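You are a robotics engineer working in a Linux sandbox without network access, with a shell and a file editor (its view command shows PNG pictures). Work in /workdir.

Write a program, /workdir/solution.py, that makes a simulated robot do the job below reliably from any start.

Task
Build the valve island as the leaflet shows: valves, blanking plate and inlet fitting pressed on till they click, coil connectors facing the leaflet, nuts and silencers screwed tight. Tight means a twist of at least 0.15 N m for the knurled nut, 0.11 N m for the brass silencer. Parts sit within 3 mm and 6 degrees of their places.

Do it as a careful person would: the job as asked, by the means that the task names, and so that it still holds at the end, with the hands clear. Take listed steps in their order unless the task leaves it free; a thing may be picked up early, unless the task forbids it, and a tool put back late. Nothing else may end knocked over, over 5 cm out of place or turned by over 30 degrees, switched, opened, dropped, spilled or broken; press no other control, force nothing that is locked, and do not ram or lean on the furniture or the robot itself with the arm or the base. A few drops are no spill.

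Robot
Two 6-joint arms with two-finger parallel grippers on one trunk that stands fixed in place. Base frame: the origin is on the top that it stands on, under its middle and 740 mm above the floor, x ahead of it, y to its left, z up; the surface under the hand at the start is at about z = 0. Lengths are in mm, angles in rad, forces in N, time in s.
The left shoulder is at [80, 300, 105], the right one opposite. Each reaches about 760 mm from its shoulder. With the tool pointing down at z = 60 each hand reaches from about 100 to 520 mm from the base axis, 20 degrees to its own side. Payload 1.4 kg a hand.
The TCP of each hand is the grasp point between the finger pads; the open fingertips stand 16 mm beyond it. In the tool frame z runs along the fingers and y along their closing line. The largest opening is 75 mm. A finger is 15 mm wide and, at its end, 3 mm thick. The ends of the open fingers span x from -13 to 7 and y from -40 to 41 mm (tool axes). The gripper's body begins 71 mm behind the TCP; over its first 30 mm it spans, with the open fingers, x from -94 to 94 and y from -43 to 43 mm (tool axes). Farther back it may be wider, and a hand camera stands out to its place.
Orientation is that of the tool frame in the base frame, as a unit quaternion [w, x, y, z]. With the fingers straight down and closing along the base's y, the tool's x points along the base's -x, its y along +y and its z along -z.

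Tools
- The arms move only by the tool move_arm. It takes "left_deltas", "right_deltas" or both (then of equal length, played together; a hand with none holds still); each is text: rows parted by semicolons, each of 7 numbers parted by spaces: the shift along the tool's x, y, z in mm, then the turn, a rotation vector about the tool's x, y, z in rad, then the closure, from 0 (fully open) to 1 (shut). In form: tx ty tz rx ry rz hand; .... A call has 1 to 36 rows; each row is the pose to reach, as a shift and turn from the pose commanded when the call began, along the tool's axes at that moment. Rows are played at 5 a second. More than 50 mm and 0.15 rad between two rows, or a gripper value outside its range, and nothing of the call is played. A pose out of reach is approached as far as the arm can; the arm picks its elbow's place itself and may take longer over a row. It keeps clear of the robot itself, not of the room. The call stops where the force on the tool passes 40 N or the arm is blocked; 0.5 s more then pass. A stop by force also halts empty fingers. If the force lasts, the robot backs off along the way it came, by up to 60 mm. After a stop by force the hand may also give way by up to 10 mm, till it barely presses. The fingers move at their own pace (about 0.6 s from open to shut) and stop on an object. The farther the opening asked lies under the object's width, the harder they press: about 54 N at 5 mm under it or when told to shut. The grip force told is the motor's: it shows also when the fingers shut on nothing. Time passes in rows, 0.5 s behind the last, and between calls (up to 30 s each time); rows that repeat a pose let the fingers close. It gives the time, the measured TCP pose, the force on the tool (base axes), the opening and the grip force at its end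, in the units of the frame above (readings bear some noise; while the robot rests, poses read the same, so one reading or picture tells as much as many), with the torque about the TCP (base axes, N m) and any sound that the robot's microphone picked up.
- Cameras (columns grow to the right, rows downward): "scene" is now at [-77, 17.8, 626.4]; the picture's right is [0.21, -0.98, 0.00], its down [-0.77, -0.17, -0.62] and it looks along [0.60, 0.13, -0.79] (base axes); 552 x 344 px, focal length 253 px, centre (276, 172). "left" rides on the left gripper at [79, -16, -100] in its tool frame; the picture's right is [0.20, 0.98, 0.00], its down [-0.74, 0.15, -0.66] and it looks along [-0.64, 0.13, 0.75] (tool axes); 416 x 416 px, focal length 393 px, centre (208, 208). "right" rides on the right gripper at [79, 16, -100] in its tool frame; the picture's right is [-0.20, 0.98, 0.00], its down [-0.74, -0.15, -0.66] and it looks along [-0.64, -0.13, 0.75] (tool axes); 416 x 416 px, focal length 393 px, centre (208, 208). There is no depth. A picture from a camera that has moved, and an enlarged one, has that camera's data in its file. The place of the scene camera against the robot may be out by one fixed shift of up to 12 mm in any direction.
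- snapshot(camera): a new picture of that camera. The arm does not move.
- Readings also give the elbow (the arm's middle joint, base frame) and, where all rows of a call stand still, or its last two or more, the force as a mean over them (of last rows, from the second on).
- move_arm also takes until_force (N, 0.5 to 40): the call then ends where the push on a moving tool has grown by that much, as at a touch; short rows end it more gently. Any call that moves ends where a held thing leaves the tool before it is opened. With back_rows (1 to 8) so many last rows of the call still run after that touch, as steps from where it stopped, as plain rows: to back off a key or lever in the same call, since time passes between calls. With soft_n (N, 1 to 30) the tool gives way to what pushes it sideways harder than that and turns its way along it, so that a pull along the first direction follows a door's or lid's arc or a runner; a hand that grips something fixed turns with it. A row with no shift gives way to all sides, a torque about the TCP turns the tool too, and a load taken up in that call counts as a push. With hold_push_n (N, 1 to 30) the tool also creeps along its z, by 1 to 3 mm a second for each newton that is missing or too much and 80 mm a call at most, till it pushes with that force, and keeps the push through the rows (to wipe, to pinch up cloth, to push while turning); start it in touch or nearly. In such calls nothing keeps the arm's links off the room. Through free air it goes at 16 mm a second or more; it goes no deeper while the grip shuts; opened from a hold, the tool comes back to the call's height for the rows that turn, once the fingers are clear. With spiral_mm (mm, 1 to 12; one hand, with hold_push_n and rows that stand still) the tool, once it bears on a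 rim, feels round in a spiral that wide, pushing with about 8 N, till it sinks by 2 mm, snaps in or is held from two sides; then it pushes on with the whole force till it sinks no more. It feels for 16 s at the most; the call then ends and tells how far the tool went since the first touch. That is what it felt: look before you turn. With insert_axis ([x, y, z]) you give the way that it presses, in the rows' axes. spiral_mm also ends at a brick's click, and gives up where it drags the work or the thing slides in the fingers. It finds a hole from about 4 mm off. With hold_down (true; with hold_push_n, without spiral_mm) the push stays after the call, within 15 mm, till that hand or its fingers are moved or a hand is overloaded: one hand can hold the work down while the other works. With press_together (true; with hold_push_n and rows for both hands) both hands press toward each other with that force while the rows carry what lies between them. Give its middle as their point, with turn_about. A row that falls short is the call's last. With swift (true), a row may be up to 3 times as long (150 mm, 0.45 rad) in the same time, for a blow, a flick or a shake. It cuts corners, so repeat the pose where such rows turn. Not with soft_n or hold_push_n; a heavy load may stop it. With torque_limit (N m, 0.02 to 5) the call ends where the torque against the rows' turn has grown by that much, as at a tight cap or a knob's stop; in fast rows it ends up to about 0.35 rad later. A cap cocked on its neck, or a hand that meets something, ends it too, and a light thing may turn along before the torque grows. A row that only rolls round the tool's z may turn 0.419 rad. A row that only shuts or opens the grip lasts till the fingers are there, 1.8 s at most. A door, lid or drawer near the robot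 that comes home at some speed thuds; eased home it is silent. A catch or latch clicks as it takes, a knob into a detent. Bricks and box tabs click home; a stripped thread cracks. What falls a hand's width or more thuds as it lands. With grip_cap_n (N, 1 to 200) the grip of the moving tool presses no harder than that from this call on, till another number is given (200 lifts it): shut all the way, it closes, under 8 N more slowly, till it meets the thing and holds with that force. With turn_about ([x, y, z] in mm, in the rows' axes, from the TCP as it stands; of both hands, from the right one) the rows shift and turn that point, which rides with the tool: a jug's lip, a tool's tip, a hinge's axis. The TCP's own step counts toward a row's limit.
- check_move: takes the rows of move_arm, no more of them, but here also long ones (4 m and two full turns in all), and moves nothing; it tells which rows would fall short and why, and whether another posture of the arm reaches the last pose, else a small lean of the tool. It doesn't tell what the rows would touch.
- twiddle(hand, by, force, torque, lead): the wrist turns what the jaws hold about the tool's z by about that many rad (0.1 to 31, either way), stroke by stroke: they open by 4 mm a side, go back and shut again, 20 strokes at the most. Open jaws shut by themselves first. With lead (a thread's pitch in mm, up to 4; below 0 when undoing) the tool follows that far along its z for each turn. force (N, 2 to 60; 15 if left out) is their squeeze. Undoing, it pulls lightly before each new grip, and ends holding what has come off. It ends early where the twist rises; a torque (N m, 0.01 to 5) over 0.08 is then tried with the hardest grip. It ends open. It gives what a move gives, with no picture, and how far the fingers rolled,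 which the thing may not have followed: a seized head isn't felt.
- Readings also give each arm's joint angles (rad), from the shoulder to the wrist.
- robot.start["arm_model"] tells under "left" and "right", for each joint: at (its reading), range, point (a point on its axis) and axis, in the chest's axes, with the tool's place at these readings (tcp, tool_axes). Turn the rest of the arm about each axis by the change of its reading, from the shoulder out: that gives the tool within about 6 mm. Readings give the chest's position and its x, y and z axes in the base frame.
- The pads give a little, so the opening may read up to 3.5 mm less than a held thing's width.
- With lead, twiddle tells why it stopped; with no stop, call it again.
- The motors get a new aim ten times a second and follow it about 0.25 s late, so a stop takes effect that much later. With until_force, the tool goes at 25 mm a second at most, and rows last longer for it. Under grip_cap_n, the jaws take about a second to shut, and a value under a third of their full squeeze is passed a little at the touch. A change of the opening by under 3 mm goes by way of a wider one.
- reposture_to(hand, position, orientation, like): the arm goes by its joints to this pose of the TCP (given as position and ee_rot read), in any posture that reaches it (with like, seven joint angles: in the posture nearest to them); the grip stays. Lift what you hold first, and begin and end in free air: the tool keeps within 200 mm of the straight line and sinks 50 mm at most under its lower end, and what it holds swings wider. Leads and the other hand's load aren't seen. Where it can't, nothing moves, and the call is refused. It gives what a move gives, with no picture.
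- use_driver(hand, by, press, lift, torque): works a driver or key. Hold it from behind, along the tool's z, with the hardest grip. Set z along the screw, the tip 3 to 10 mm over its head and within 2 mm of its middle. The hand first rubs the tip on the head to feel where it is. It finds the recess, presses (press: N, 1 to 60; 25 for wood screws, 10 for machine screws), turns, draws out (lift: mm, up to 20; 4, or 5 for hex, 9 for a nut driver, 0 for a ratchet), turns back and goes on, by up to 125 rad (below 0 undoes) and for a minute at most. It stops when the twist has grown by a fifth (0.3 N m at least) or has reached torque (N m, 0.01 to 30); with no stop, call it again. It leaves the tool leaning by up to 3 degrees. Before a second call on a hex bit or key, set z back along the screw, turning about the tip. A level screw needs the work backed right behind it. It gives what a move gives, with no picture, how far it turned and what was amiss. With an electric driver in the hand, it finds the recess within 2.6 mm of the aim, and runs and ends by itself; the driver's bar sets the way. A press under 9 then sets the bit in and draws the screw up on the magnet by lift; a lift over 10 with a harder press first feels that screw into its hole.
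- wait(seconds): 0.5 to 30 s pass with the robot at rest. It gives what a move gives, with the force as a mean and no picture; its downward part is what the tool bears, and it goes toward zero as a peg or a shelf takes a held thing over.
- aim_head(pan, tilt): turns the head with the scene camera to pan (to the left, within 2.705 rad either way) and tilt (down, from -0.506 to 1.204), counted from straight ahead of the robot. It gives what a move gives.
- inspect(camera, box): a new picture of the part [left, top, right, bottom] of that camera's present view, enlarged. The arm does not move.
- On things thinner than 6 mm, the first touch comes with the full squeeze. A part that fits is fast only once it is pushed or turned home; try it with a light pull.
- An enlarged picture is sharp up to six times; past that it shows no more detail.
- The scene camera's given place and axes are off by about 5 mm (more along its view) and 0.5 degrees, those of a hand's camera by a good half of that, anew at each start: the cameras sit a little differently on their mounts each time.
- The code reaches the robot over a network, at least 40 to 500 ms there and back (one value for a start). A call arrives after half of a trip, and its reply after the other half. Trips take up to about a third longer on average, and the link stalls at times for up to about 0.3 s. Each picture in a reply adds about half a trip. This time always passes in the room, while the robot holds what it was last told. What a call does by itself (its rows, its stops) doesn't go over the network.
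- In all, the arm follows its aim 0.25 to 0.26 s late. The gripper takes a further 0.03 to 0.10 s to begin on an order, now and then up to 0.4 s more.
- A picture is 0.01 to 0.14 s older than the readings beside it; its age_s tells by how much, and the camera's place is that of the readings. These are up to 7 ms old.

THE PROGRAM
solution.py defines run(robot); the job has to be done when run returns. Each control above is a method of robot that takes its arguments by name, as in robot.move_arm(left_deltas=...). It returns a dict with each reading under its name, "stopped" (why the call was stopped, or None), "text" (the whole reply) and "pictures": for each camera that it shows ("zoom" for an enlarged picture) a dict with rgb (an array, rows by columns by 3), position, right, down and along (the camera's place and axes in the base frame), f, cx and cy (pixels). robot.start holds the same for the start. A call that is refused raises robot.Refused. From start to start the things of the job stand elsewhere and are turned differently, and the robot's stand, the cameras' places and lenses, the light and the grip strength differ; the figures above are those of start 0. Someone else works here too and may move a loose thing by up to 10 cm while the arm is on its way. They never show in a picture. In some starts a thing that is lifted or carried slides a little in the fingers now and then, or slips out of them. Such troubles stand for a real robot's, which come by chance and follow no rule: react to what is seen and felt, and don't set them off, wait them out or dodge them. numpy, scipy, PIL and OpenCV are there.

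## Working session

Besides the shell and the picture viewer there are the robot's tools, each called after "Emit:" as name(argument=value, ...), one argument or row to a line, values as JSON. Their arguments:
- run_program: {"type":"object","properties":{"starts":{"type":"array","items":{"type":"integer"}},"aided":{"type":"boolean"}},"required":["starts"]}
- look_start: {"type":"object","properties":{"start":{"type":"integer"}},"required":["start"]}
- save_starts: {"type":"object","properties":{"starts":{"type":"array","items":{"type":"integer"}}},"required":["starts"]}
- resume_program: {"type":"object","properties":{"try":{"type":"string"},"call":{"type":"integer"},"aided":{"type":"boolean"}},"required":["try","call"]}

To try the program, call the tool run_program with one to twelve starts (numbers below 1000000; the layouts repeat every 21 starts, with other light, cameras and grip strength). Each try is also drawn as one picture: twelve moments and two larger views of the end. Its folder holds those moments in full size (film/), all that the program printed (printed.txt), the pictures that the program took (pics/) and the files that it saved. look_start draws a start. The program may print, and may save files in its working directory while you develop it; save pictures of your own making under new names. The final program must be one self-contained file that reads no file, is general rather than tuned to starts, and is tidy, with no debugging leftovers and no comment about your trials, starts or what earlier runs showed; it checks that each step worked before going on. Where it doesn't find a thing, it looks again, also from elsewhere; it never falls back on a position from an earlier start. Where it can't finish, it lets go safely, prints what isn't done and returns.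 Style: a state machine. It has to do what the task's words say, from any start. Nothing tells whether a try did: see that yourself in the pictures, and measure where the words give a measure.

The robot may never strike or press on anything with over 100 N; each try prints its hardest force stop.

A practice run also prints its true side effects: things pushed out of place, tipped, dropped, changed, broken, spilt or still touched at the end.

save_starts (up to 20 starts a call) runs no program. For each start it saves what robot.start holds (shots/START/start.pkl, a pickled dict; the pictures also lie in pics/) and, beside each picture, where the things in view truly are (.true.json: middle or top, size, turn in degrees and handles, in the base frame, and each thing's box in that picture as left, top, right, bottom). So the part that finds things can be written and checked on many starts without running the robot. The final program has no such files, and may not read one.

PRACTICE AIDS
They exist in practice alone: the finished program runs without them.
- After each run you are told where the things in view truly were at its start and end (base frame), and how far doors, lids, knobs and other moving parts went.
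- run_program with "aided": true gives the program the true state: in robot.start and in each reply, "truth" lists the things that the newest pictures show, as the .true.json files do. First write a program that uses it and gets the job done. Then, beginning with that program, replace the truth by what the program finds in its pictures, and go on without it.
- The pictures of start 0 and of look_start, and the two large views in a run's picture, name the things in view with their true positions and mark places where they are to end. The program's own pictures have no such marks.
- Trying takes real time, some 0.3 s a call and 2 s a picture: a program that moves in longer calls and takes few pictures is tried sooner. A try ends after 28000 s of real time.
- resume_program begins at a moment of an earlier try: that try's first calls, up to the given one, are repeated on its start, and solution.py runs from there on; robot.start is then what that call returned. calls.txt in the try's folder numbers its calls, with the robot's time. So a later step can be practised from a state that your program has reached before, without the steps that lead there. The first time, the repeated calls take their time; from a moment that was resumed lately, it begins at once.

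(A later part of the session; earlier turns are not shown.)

```bash
cd /workdir; for s in 12 7 11; do echo "--- $s"; bash lg 033_start$s 0 175 | grep -v "^island\|^load\|CHOOSE\|^settled\|^sight 0.9\|^finger"; done; grep "^  !" runs/033_start13/log.txt | head -4
```

```text
--- 12
== 0 t0 FIND_MANIFOLD 
manifold (0.74 0.93)
rack (1.00 1.00 0.35) [-97.7 123.9 0.1]
== 8 t7 READ_LEAFLET 
M [419.7 218.6 -0.0]
  !9 stopped in row 32 (left hand): the arm was blocked; the commanded pose is now the measured one
TROUBLE the left arm was stopped: stopped in row 32 (left hand): the arm was blocked; the commanded pose is now the measured one
== 9 t15 RECOVER 
== 10 t16 READ_LEAFLET 
M [419.7 218.6 -0.0]
STEP (0 0 3 0) [-0.0 0.1 2.9 0.1 0.1 -0.1] [24.8 67.6 20.8 11.1 0.3 -0.3]
STEP (0 0 -3 0) [-0.0 0.6 -2.3 -0.1 0.1 0.0] [24.8 68.1 18.6 11.0 0.4 -0.3]
STEP (0 0 3 0) [-0.0 -1.4 4.4 -0.8 -0.1 -0.0] [24.7 66.8 23.0 10.2 0.3 -0.3]
STEP (0 0 -3 0) [-0.1 1.1 -2.4 0.7 -0.0 0.0] [24.7 67.8 20.6 10.9 0.3 -0.3]
STEP (0 -5 10 -5) [-0.1 -7.2 11.8 -7.4 -0.2 -0.1] [24.5 60.6 32.5 3.4 0.1 -0.3]
STEP (0 5 -10 5) [0.0 7.6 -10.9 7.1 0.2 0.1] [24.6 68.2 21.5 10.5 0.3 -0.2]
STEP (0 -5 10 -5) [0.0 -8.1 14.4 -8.4 -0.1 -0.1] [24.6 60.1 36.0 2.1 0.2 -0.4]
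STEP (0 5 -10 5) [0.1 6.2 -8.1 5.4 0.1 0.0] [24.7 66.3 27.8 7.5 0.3 -0.3]
STEP (0 -1 0 0) [-0.0 -1.6 2.3 -1.1 -0.1 -0.0] [24.7 64.7 30.1 6.4 0.2 -0.4]
STEP (0 1 0 0) [0.1 1.9 -1.3 0.8 0.1 0.1] [24.7 66.6 28.8 7.2 0.4 -0.3]
STEP (0 -1 0 0) [-0.0 0.3 -1.9 1.5 -0.0 -0.0] [24.7 66.9 26.8 8.6 0.4 -0.3]
STEP (0 1 0 0) [-0.1 4.1 -3.2 3.2 -0.1 -0.0] [24.7 71.0 23.6 11.8 0.3 -0.4]
STEP (1 0 0 0) [0.9 1.8 -3.2 1.2 -0.1 -0.1] [25.6 72.8 20.4 13.0 0.3 -0.4]
STEP (-1 0 0 0) [-1.1 2.1 -1.9 1.9 0.1 0.0] [24.5 74.9 18.5 14.9 0.3 -0.4]
--- 7
== 0 t0 FIND_MANIFOLD 
manifold (0.73 0.84)
rack (1.00 0.73 0.24) [-97.5 121.5 -0.0]
== 8 t8 READ_LEAFLET 
M [329.5 143.7 -0.0]
leaflet True (blue red plate green yellow)
== 10 t8 SURVEY 
== 39 t38 CALIBRATE 
sight 0.57 445 [2.4 3.4 -6.9 12.6 3.8 2.0]
sight 0.62 308 [7.6 27.4 9.2 7.7 3.0 1.6]
errors [-0.1 -0.8 0.9 2.3 -1.4 -0.0] [13.9 28.7 2.1] [0.3 -0.3 -0.2 0.0 0.0]
locate 0.96 [-7.3 19.0 -10.3 -0.0 0.0 6.0]
DRAG 30 3 [-2.0 -0.0 0.9] [0.2 0.7 0.1]
DRAG 30 3 [-1.0 0.1 0.8] [0.3 0.4 0.1]
DRAG 30 3 [-0.9 -1.8 1.7] [0.4 0.9 0.2]
DRAG 30 3 [-1.2 -0.4 0.5] [0.5 0.3 0.3]
DRAG 30 3 [-1.3 0.3 0.0] [0.3 0.1 0.4]
DRAG 30 3 [-2.3 -0.2 -0.3] [2.0 0.2 1.1]
DRAG 30 3 [-2.2 0.3 0.6] [3.8 0.5 1.9]
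DRAG 30 3 [-1.3 0.1 0.2] [7.1 0.2 3.3]
DRAG 30 3 [-2.9 0.3 -0.7] [8.5 0.4 4.4]
TRUTH (((501.00 187.00 8.00) -51.00 0)) (((504.00 188.00 8.00) -50.00 0))
locate 0.00 [0.0 0.0 0.0 0.0 0.0 0.0]
Traceback (most recent call last):
  File "solution.py", line 2322, in _fric
    try: w.locate(part,25)
         ~~~~~~~~^^^^^^^^^
  File "solution.py", line 1698, in locate
    raise Trouble(f"the {part.kind} is not where it was")
<run_path>.Trouble: the plate is not where it was

During handling of the above exception, another exception occurred:

Traceback (most recent call last):
  File "solution.py", line 2305, in run
    job.run(state)
    ~~~~~~~^^^^^^^
  File "solution.py", line 1821, in run
    state = getattr(self, state.name.lower())()
  File "solution.py", line 2324, in _fric
    w.rise(60); W.loose.remove(part); part=[p for p in w.look_at(top,130) if p.kind=='plate'][0]; continue
                                           ~~~~~~~~~~~~~~~~~~~~~~~~~~~~~~~~~~~~~~~~~~~~~~~~~~^^^
IndexError: list index out of range

--- 11
== 0 t0 FIND_MANIFOLD 
manifold (0.77 0.95)
rack (0.96 0.67 0.30) [-97.8 124.0 0.1]
== 8 t8 READ_LEAFLET 
M [331.3 219.7 -0.0]
leaflet True (blue red plate green yellow)
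== 10 t8 SURVEY 
== 39 t37 CALIBRATE 
sight 0.42 466 [-2.5 12.4 -15.0 7.9 -1.2 3.7]
sight 0.59 303 [-0.3 20.6 4.3 10.9 -1.8 2.3]
sight 0.51 592 [-9.7 8.4 4.0 4.6 7.2 1.6]
errors [-0.3 0.8 0.8 0.8 -1.7 -0.4] [-16.6 1.3 1.1] [0.2 -0.0 0.0 -0.0 -0.0]
TROUBLE the left hand doesn't find the manifold
== 49 t57 RECOVER 
== 50 t59 CALIBRATE 
errors [-0.0 -0.1 0.4 2.2 -1.9 -0.4] [-17.9 1.9 0.6] [-0.0 -0.3 0.2 0.1 0.3]
locate 0.89 [2.6 2.1 2.2 0.8 -1.2 -0.6]
DRAG 30 3 [-0.1 0.8 3.0] [0.1 -0.0 0.2]
DRAG 30 3 [-0.8 -0.3 2.3] [0.2 -0.1 0.3]
DRAG 30 3 [-1.4 -1.3 2.6] [0.3 -0.1 0.4]
DRAG 30 3 [0.4 -0.3 -0.4] [2.7 0.4 1.0]
DRAG 30 3 [-1.0 0.6 0.6] [4.1 0.1 1.4]
DRAG 30 3 [-0.3 0.2 0.2] [4.1 0.4 1.5]
DRAG 30 3 [-0.9 -0.2 -0.3] [5.8 -0.0 2.2]
DRAG 30 3 [-0.9 0.6 -0.6] [6.9 -0.5 2.6]
DRAG 30 3 [-2.8 -0.4 -1.0] [8.0 -0.6 3.6]
DRAG 30 3 [-2.4 0.3 -0.4] [9.9 -0.4 4.5]
TRUTH (((522.00 410.00 8.00) 56.00 0)) (((522.00 410.00 8.00) 56.00 0))
locate 0.87 [-0.3 1.0 -0.2 -0.0 -0.1 0.2]
DRAG 30 10 [-4.3 -0.8 9.2] [0.2 0.0 0.4]
DRAG 30 10 [-4.5 -1.0 8.1] [0.3 -0.0 0.8]
DRAG 30 10 [-4.0 -0.1 7.3] [0.5 -0.3 1.1]
DRAG 30 10 [-4.8 -0.6 5.8] [1.2 -0.1 1.2]
DRAG 30 10 [-4.4 0.3 4.5] [4.0 -0.5 1.5]
DRAG 30 10 [-3.8 -0.3 3.5] [9.6 -0.2 1.7]
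TRUTH (((522.00 410.00 8.00) 56.00 0)) (((524.00 411.00 8.00) 56.00 0))
locate 0.84 [-1.1 1.4 0.9 -0.4 1.0 0.5]
DRAG 60 3 [-0.2 0.0 2.2] [0.1 -0.5 0.1]
DRAG 60 3 [-1.0 0.2 2.8] [0.4 -1.0 -0.0]
DRAG 60 3 [-1.1 -0.1 1.8] [0.5 -0.1 0.3]
DRAG 60 3 [-1.1 -1.1 0.6] [0.7 -0.0 0.4]
DRAG 60 3 [-0.7 0.3 0.4] [1.2 1.2 0.4]
DRAG 60 3 [-0.9 -0.1 1.4] [1.4 1.2 0.6]
DRAG 60 3 [-0.3 0.2 0.8] [1.6 1.2 0.6]
DRAG 60 3 [-2.1 -0.5 1.3] [2.3 2.4 0.7]
DRAG 60 3 [-1.1 -0.1 -0.9] [4.2 4.0 2.9]
DRAG 60 3 [-1.7 -0.6 0.3] [6.0 4.3 4.9]
DRAG 60 3 [-0.8 0.3 0.3] [6.7 4.7 5.7]
TRUTH (((524.00 411.00 8.00) 56.00 0)) (((524.00 411.00 8.00) 56.00 0))
locate 0.80 [-0.1 -1.0 0.2 -0.3 0.4 0.2]
DRAG 60 10 [-3.4 -0.3 5.8] [0.2 0.5 0.3]
DRAG 60 10 [-2.8 0.1 5.2] [0.5 0.8 0.5]
DRAG 60 10 [-2.3 -1.0 3.8] [2.2 1.6 0.8]
DRAG 60 10 [-1.1 -1.3 3.4] [3.0 2.8 1.1]
DRAG 60 10 [-1.8 0.1 2.9] [4.4 5.4 1.4]
DRAG 60 10 [-2.4 0.3 1.6] [5.9 7.4 1.9]
TRUTH (((524.00 411.00 8.00) 56.00 0)) (((524.00 411.00 8.00) 56.00 0))
locate 0.80 [0.1 0.5 -0.1 -0.4 -0.0 -0.1]
DRAG 60 18 [-5.0 0.2 10.0] [0.6 -1.0 0.8]
DRAG 60 18 [-3.4 -0.9 8.8] [2.7 0.1 2.1]
DRAG 60 18 [-3.3 -0.7 8.5] [4.6 1.2 2.6]
DRAG 60 18 [-3.7 -1.6 6.8] [5.7 1.9 3.0]
DRAG 60 18 [-2.0 -1.7 6.1] [8.6 5.8 3.6]
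TRUTH (((524.00 411.00 8.00) 56.00 0)) (((524.00 411.00 8.00) 56.00 0))
  !9 right hand would fall short: row 6, 7, 8, 9, 10, 11, 12, 13, 14, 15, 16, 17, 18, 19, 20, 21, 22, 23, 24, 25, 26, 27, 28, 29, 30, 31, 32 (row 6: the arm would meet the robot's body; short by 3.0 mm and 0.035 rad; no clear posture reaches the last pose from here)
  !10 right hand would fall short: row 9, 10, 11, 12, 13, 14, 15, 16, 17, 18, 19, 20, 21, 22, 23, 24, 25, 26, 27, 28, 29, 30, 31, 32 (row 9: joint 6 at its end (1 is at the shoulder); short by 59.0 mm and 3.089 rad; no clear posture reaches the last pose from here)
  !11 right hand would fall short: row 8, 9, 10, 11, 12, 13, 14, 15, 16, 17, 18, 19, 20, 21, 22, 23, 24, 25, 26, 27, 28, 29 (row 8: the arm would meet the other arm; short by 90.0 mm and 0.157 rad; no clear posture reaches the last pose from here)
  !12 right hand would fall short: row 7, 8, 9, 10, 11, 12, 13, 14, 15, 16, 17, 18, 19, 20, 21, 22, 23, 24, 25, 26, 27 (row 7: the arm would meet the robot's body; short by 72.0 mm and 3.979 rad; no clear posture reaches the last pose from here)
```

```bash
cd /workdir && wc -l src/*
```

```text
   110 src/a_geom.py
   138 src/b_shapes.py
    91 src/c_parts.py
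   207 src/d_fit.py
   332 src/e_arm.py
   124 src/f_see.py
   207 src/g_parts.py
   116 src/h_world.py
   283 src/i_plan.py
   185 src/j_skills.py
   439 src/k_job.py
  2232 total
```

```bash
cd /workdir && cat src/a_*.py src/b_*.py src/c_*.py
```

```text
"""Builds the valve island that the leaflet shows.

Lengths are in mm, angles in rad, poses are 4 x 4 matrices. The job is a state machine (class Job, at the
end of the file); above it stand the shapes, the vision, the arms and the planning that it uses.
"""
import collections
import enum
import functools
import itertools
import math

import cv2
import numpy as np

cv2.setNumThreads(1)

# ----------------------------------------------------------------------------------------------------------
# Poses
# ----------------------------------------------------------------------------------------------------------

DEG = math.pi / 180
UP = np.array([0.0, 0.0, 1.0])


def rx(a):
    c, s = math.cos(a), math.sin(a)
    return np.array([[1, 0, 0], [0, c, -s], [0, s, c]])


def ry(a):
    c, s = math.cos(a), math.sin(a)
    return np.array([[c, 0, s], [0, 1, 0], [-s, 0, c]])


def rz(a):
    c, s = math.cos(a), math.sin(a)
    return np.array([[c, -s, 0], [s, c, 0], [0, 0, 1]])


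def rot(vector):
    return cv2.Rodrigues(np.asarray(vector, float))[0]


def rotvec(T):
    """Rotation vector of a pose or rotation matrix, exact for small angles too."""
    R = T[:3, :3]
    axis = np.array([R[2, 1] - R[1, 2], R[0, 2] - R[2, 0], R[1, 0] - R[0, 1]]) / 2
    sine, cosine = norm(axis), (np.trace(R) - 1) / 2
    if cosine < -0.9:
        return cv2.Rodrigues(np.ascontiguousarray(R))[0].ravel()
    return axis * (math.atan2(sine, cosine) / sine) if sine > 1e-12 else axis


def pose(R=None, p=(0, 0, 0)):
    T = np.eye(4)
    if R is not None:
        T[:3, :3] = R
    T[:3, 3] = p
    return T


def shift(x=0.0, y=0.0, z=0.0):
    return pose(None, (x, y, z))


def inv(T):
    return pose(T[:3, :3].T, -T[:3, :3].T @ T[:3, 3])


def apply(T, points):
    return np.asarray(points, float) @ T[:3, :3].T + T[:3, 3]


def norm(v):
    return np.sqrt(np.sum(np.square(v), axis=-1))


def unit(v):
    return v / np.maximum(norm(v), 1e-12)[..., None]


def wrap(a):
    return (a + math.pi) % (2 * math.pi) - math.pi


def yaw_of(T):
    return math.atan2(T[1, 0], T[0, 0])


def nudge(T, d):
    """T shifted by d[:3] and turned about its own origin by d[3:], both in the outer frame's axes."""
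    return pose(rot(d[3:]) @ T[:3, :3], T[:3, 3] + d[:3])


def offset(T, origin):
    """The d for which nudge(origin, d) is T."""
    return np.r_[T[:3, 3] - origin[:3, 3], rotvec(T[:3, :3] @ origin[:3, :3].T)]


def spun_like(T, model):
    """T turned about its own z till its x lies as near as it can to that of the model."""
    return T @ pose(rz(yaw_of(inv(T) @ model)))


def align(a, b):
    """The least rotation that takes the unit vector a to b."""
    axis = np.cross(a, b)
    return rot(unit(axis) * math.atan2(norm(axis), a @ b))


# ----------------------------------------------------------------------------------------------------------
# Shapes
# ----------------------------------------------------------------------------------------------------------

class Solid:
    """A convex body between two rings of corners. A smooth one shows its side edges only as an outline."""

    def __init__(self, low, high, colour=None, smooth=False, fillet=0.0):
        low, high = np.asarray(low, float), np.asarray(high, float)
        n = len(low)
        self.corners, self.colour, self.smooth, self.fillet = np.vstack([low, high]), colour, smooth, fillet
        self.centre = self.corners.mean(0)
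        self.radius = norm(self.corners - self.centre).max()
        self.faces = [[i, (i + 1) % n, n + (i + 1) % n, n + i] for i in range(n)]
        self.faces += [list(range(n)), list(range(n, 2 * n))]
        planes = []
        for face in self.faces:
            ring = self.corners[face]
            normal = unit(np.cross(ring - ring[0], np.roll(ring, -1, 0) - ring[0]).sum(0))
            normal = normal * np.sign(normal @ (ring.mean(0) - self.centre))
            planes.append([*normal, (ring @ normal).max()])
        self.planes = np.array(planes)
        edges = [(i, (i + 1) % n, i, n, 0) for i in range(n)]
        edges += [(n + i, n + (i + 1) % n, i, n + 1, 0) for i in range(n)]
        edges += [(i, n + i, i, (i - 1) % n, int(smooth)) for i in range(n)]
        self.edges = np.array(edges)

    def moved(self, T):
        return Solid(*np.split(apply(T, self.corners), 2), self.colour, self.smooth, self.fillet)

    def facing(self, eye):
        return self.planes[:, :3] @ eye > self.planes[:, 3]

    def seen_edges(self, eye):
        """For each edge in sight: its two ends, and the shift to where its rounding makes it appear."""
        front = self.facing(eye)
        a, b = front[self.edges[:, 2]], front[self.edges[:, 3]]
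        seen = np.where(self.edges[:, 4], a ^ b, a | b)
        ends, normals = self.corners[self.edges[seen, :2]], self.planes[self.edges[seen, 2:4], :3].sum(1)
        outward = np.cross(ends[:, 1] - ends[:, 0], ends[:, 0] - eye)
        outward = np.where((a ^ b)[seen, None], outward * np.sign(np.sum(outward * normals, 1))[:, None], normals)
        return np.concatenate([ends, (self.fillet * (unit(outward) - normals))[:, None]], 1)

    def hides(self, points, eye, grow):
        """Which points this body, grown on all sides, hides from the eye."""
        hidden = np.zeros(len(points), bool)
        rays = points - eye
        near = norm(np.cross(unit(rays), self.centre - eye)) < self.radius + 2 * max(grow, 0)
        if near.any():
            room = self.planes[:, 3] + grow - self.planes[:, :3] @ eye
            pace = rays[near] @ self.planes[:, :3].T
            t = room / np.where(np.abs(pace) < 1e-9, 1e-9, pace)
            enter = np.where(pace <= -1e-9, t, 0).max(1)
            hidden[near] = enter < np.where(pace > -1e-9, t, 1).min(1).clip(None, 1)
        return hidden


def rectangle(x0, x1, y0, y1, z):
    return np.array([[x0, y0, z], [x1, y0, z], [x1, y1, z], [x0, y1, z]], float)


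def circle(r, z, x=0.0, y=0.0, n=24, phase=0.0):
    a = phase + np.arange(n) * 2 * math.pi / n
    r = r / math.cos(math.pi / n) ** (0.7 if n > 6 else 1)
    return np.c_[x + r * np.cos(a), y + r * np.sin(a), np.full(n, float(z))]


def box(x0, x1, y0, y1, z0, z1, colour=None, fillet=0.0):
    return Solid(rectangle(x0, x1, y0, y1, z0), rectangle(x0, x1, y0, y1, z1), colour, fillet=fillet)


def drum(r, z0, z1, colour=None, x=0.0, y=0.0, top=None, n=24):
    return Solid(circle(r, z0, x, y, n), circle(top or r, z1, x, y, n), colour, smooth=True)


def hexagon(flats, z0, z1, colour):
    return Solid(*(circle(flats / 2, z, n=6, phase=math.pi / 2) for z in (z0, z1)), colour)


class Shape:
    """Solids, with flat marks on them: rings that run counter-clockwise as seen from outside, and a colour."""

    def __init__(self, solids, marks=()):
        self.solids, self.marks = list(solids), list(marks)
        self.corners = np.vstack([s.corners for s in self.solids])
        self.low, self.high = self.corners.min(0), self.corners.max(0)
        self.centre = (self.low + self.high) / 2
        self.radius = norm(self.corners - self.centre).max()
        self.mark_normals = [np.cross(r[1] - r[0], r[2] - r[1]) for r, _ in self.marks]
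        self.planes = np.vstack([s.planes for s in self.solids])
        self.first_planes = np.cumsum([0] + [len(s.planes) for s in self.solids[:-1]])
        self.stack_axis = np.ptp([s.centre for s in self.solids], axis=0).argmax()

    def rim(self):
        """Points all along the edges."""
        spacing = 3 + self.radius / 20
        points = np.vstack([np.linspace(a, b, int(norm(b - a) / spacing) + 2)
                            for s in self.solids for a, b in s.corners[s.edges[:, :2]]])
        points = np.vstack([self.corners, points])
        return points[np.unique(np.round(points / 2.5), axis=0, return_index=True)[1]]

    def distance(self, points):
        """A lower bound of each point's distance; below zero inside."""
        return np.maximum.reduceat(self.planes[:, :3] @ points.T - self.planes[:, 3:], self.first_planes).min(0)

    def seen_marks(self, eye):
        return [m for m, normal in zip(self.marks, self.mark_normals) if normal @ (eye - m[0][0]) > 0]

    def seen_edges(self, eye):
        rings = [np.stack([ring, np.roll(ring, -1, 0), 0 * ring], 1) for ring, _ in self.seen_marks(eye)]
        return np.concatenate([s.seen_edges(eye) for s in self.solids] + rings)

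    def hides(self, points, eye, grow):
        hidden = np.zeros(len(points), bool)
        if (norm(np.cross(unit(points - eye), self.centre - eye)) < self.radius + 2 * max(grow, 0)).any():
            for solid in self.solids:
                hidden |= solid.hides(points, eye, grow)
        return hidden


def gap(things, others, most=30.0):
    """The least distance between two lists of (shape, pose), as far as it is under most."""
    for (a, A, *_), (b, B, *_) in itertools.product(things, others):
        between = A[:3, :3] @ a.centre + A[:3, 3] - B[:3, :3] @ b.centre - B[:3, 3]
        if between @ between < (a.radius + b.radius + most) ** 2:
            D = inv(B) @ A
            for shape, points in ((b, apply(D, a.rim)), (a, (b.rim - D[:3, 3]) @ D[:3, :3])):
                points = points[((points > shape.low - max(most, 0)) & (points < shape.high + max(most, 0))).all(1)]
                if len(points):
                    most = min(most, shape.distance(points).min())
    return most


def lowest(things):
    return min((shape.corners @ T[2, :3]).min() + T[2, 3] for shape, T in things)


# ----------------------------------------------------------------------------------------------------------
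# The things of the job. A part's frame lies in the middle of its underside.
# ----------------------------------------------------------------------------------------------------------

DECK = 40.0
STATIONS = -115.0 + 46.0 * np.arange(5)
EXHAUSTS, INLET = (-165.0, 165.0), 118.0
STEM_Y, COIL_HOLE_Y = 19.1, -6.0
VALVE_COLOURS = ("blue", "red", "green", "yellow")


def manifold_shape():
    """Its x runs along it and its y toward the leaflet."""
    solids, marks = [box(-185, 185, -38, 38, 6, DECK, "steel")], []
    for x in STATIONS:
        marks.append((rectangle(x - 12.5, x + 12.5, -34, 34, DECK + 0.3), "black"))
        marks += [(circle(2.5, DECK + 0.3, x, y, 12), "steel") for y in (-9, 0, 9)]
        solids += [drum(r, DECK + 5, DECK + 7.2, "steel", x, y, r - 1.25, 12) for y, r in ((-20, 4), (20, 2.75))]
    for x in (*EXHAUSTS, INLET):
        marks += [(circle(5.25, DECK, x), "black"), (rectangle(x - 14, x + 14, -31.5, -22.5, DECK), "white")]
    return Shape(solids, marks)


def valve_shape(colour):
    return Shape([box(-12.9, 12.9, -35, 35, 0.4, 28, colour, 0.6), box(-12.9, 12.9, -34.5, 1.8, 28, 34, colour, 0.6),
                  drum(4.35, 28, 55.8, "chrome", y=STEM_Y, n=16), drum(3.85, 55.8, 64.2, "chrome", y=STEM_Y, n=16),
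                  drum(3.85, 64.2, 66, "chrome", y=STEM_Y, top=3, n=16)],
                 [(rectangle(-11, 11, -31.1, -22.8, 34.1), "white"), (circle(2.85, 34.3, 0, -8, 12), "black")])


MANIFOLD = manifold_shape()
SHAPES = {colour: valve_shape(colour) for colour in VALVE_COLOURS}
SHAPES["plate"] = Shape([box(-12.9, 12.9, -35, 35, 0.4, 16, "grey", 0.6)],
                        [(rectangle(-11, 11, -31.1, -22.8, 16.1), "white")])
SHAPES["coil"] = Shape([box(-12, 12, -22, 10, 0, 28, "black", 1), box(-8.5, 8.5, 10, 22, 4, 24, "orange", 1.5)],
                       [(circle(4.8, 28, 0, COIL_HOLE_Y), "black")])
SHAPES["nut"] = Shape([drum(8, 0, 4, "steel"), drum(11.2, 4, 15.6, "steel")], [(circle(5.2, 16), "black")])
SHAPES["silencer"] = Shape([drum(4.5, 0, 9.5, "brass"), hexagon(18.2, 9.5, 17.2, "brass"),
                            drum(8.45, 17.2, 40.9, "bronze", top=8), drum(8, 40.9, 43, "bronze", top=6.5)])
SHAPES["fitting"] = Shape([drum(4.8, 1.5, 14.6, "chrome"), hexagon(17.5, 14.6, 20.7, "chrome"),
                           drum(8.83, 20.7, 36.5, "azure"), drum(8.3, 36.9, 39.7, "azure")],
                          [(circle(3.9, 40), "black")])
MAIN_COLOUR = {"plate": "grey", "coil": "black", "nut": "steel", "silencer": "bronze", "fitting": "azure",
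               **{colour: colour for colour in VALVE_COLOURS}}
COUNTS = {kind: {"coil": 4, "nut": 4, "silencer": 2}.get(kind, 1) for kind in SHAPES}
ROUND = ("nut", "silencer", "fitting")

MANIFOLD_BASE, OUTLETS = Shape([box(-208, 208, -32, 32, 0, 9, "black")]), Shape([box(-135, 89, -53, -38, 12, 32, "blue")])
RACK = Shape([box(-73, 73, -15, 15, 0, 26, "steel")], [(circle(5.75, 26, x), "black") for x in (-44, 0, 44)])
SHEET, SHEET_SLOPE = Shape([box(-210, 210, 0, 298, -1, 0)]), 60 * DEG
EASEL = Shape([Solid(*([(x, y, z), (x, 195, z), (x, 195, 266), (x, 148, 266)] for x in (-210, 210)), colour)
               for y, z, colour in ((-2, 0, "white"), (20, 39, "any"))])
POLE = Shape([drum(50, 0, 12, n=12), box(-33, 33, -33, 33, 12, 75),
              Solid(circle(20, 0, n=8), circle(18, 560, -150, n=8))])


@functools.lru_cache(maxsize=None)
def rest_poses(kind):
    """The ways in which a part can lie on the table with its middle over the origin; upright comes first."""
    ups = [(0, 0, 1), (1, 0, 0), (0, 0.51, -0.86) if kind in VALVE_COLOURS else (0, 1e-6, -1)]
    ups += [] if kind in ROUND else [(-1, 0, 0), (0, 1, 0), (0, -1, 0)]
    shape, turns = SHAPES[kind], [align(unit(np.array(up, float)), UP) for up in ups]
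    return [pose(R, np.r_[-(R @ shape.centre)[:2], 0 if R[2, 2] == 1 else -lowest([(shape, pose(R))])]) for R in turns]


def finger_shape(width):
    """The fingers at this opening, in the tool's frame; the two tips come first."""
    def ring(side, z, inner, outer):
        return [(x, side * (width / 2 + y), z) for x, y in (*inner, *outer)]

    tips, roots = [], []
    for side in (-1, 1):
        end = ring(side, 16, [(-4, -0.1), (7, -0.1)], [(5, 3.6), (-4, 3.6)])
        pad = ring(side, -11, [(-30.8, 0.5), (7, 0.5)], [(7, 7.7), (-22, 7.7)])
        root = ring(side, -60, [(-75, 0.5), (7, 0.5)], [(7, 26), (-65, 26)])
        tips.append(Solid(end, pad))
        roots.append(Solid(pad, root))
    return Shape(tips + roots)


GRIPPER = Shape([box(-99, 8, -43, 43, -92, -58), drum(32, -200, -92, x=-44, n=8)])
CAMERAS = {side: Shape([box(-13, 13, -14, 14, -15, 15).moved(pose(ry(-40 * DEG), (90, y, -115))),
                        Solid(rectangle(-17, -13, -12, 12, -136), rectangle(78, 88, y - 10, y + 10, -112))])
           for side, y in (("left", -18), ("right", 18))}
FOOT = Shape([box(-36, 36, -100, 100, 0, 8), drum(40, 8, 60, n=12), drum(58, 60, 140, n=12)])
LINKS = [Shape([box(-36, 36, -38, 38, -36, 264)]),
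         Shape([box(-98, 45, -50, 50, -45, 90), box(-92, -28, -33, 33, 90, 278)]),
         Shape([box(-72, 34, -42, 42, -34, 108)])]
```

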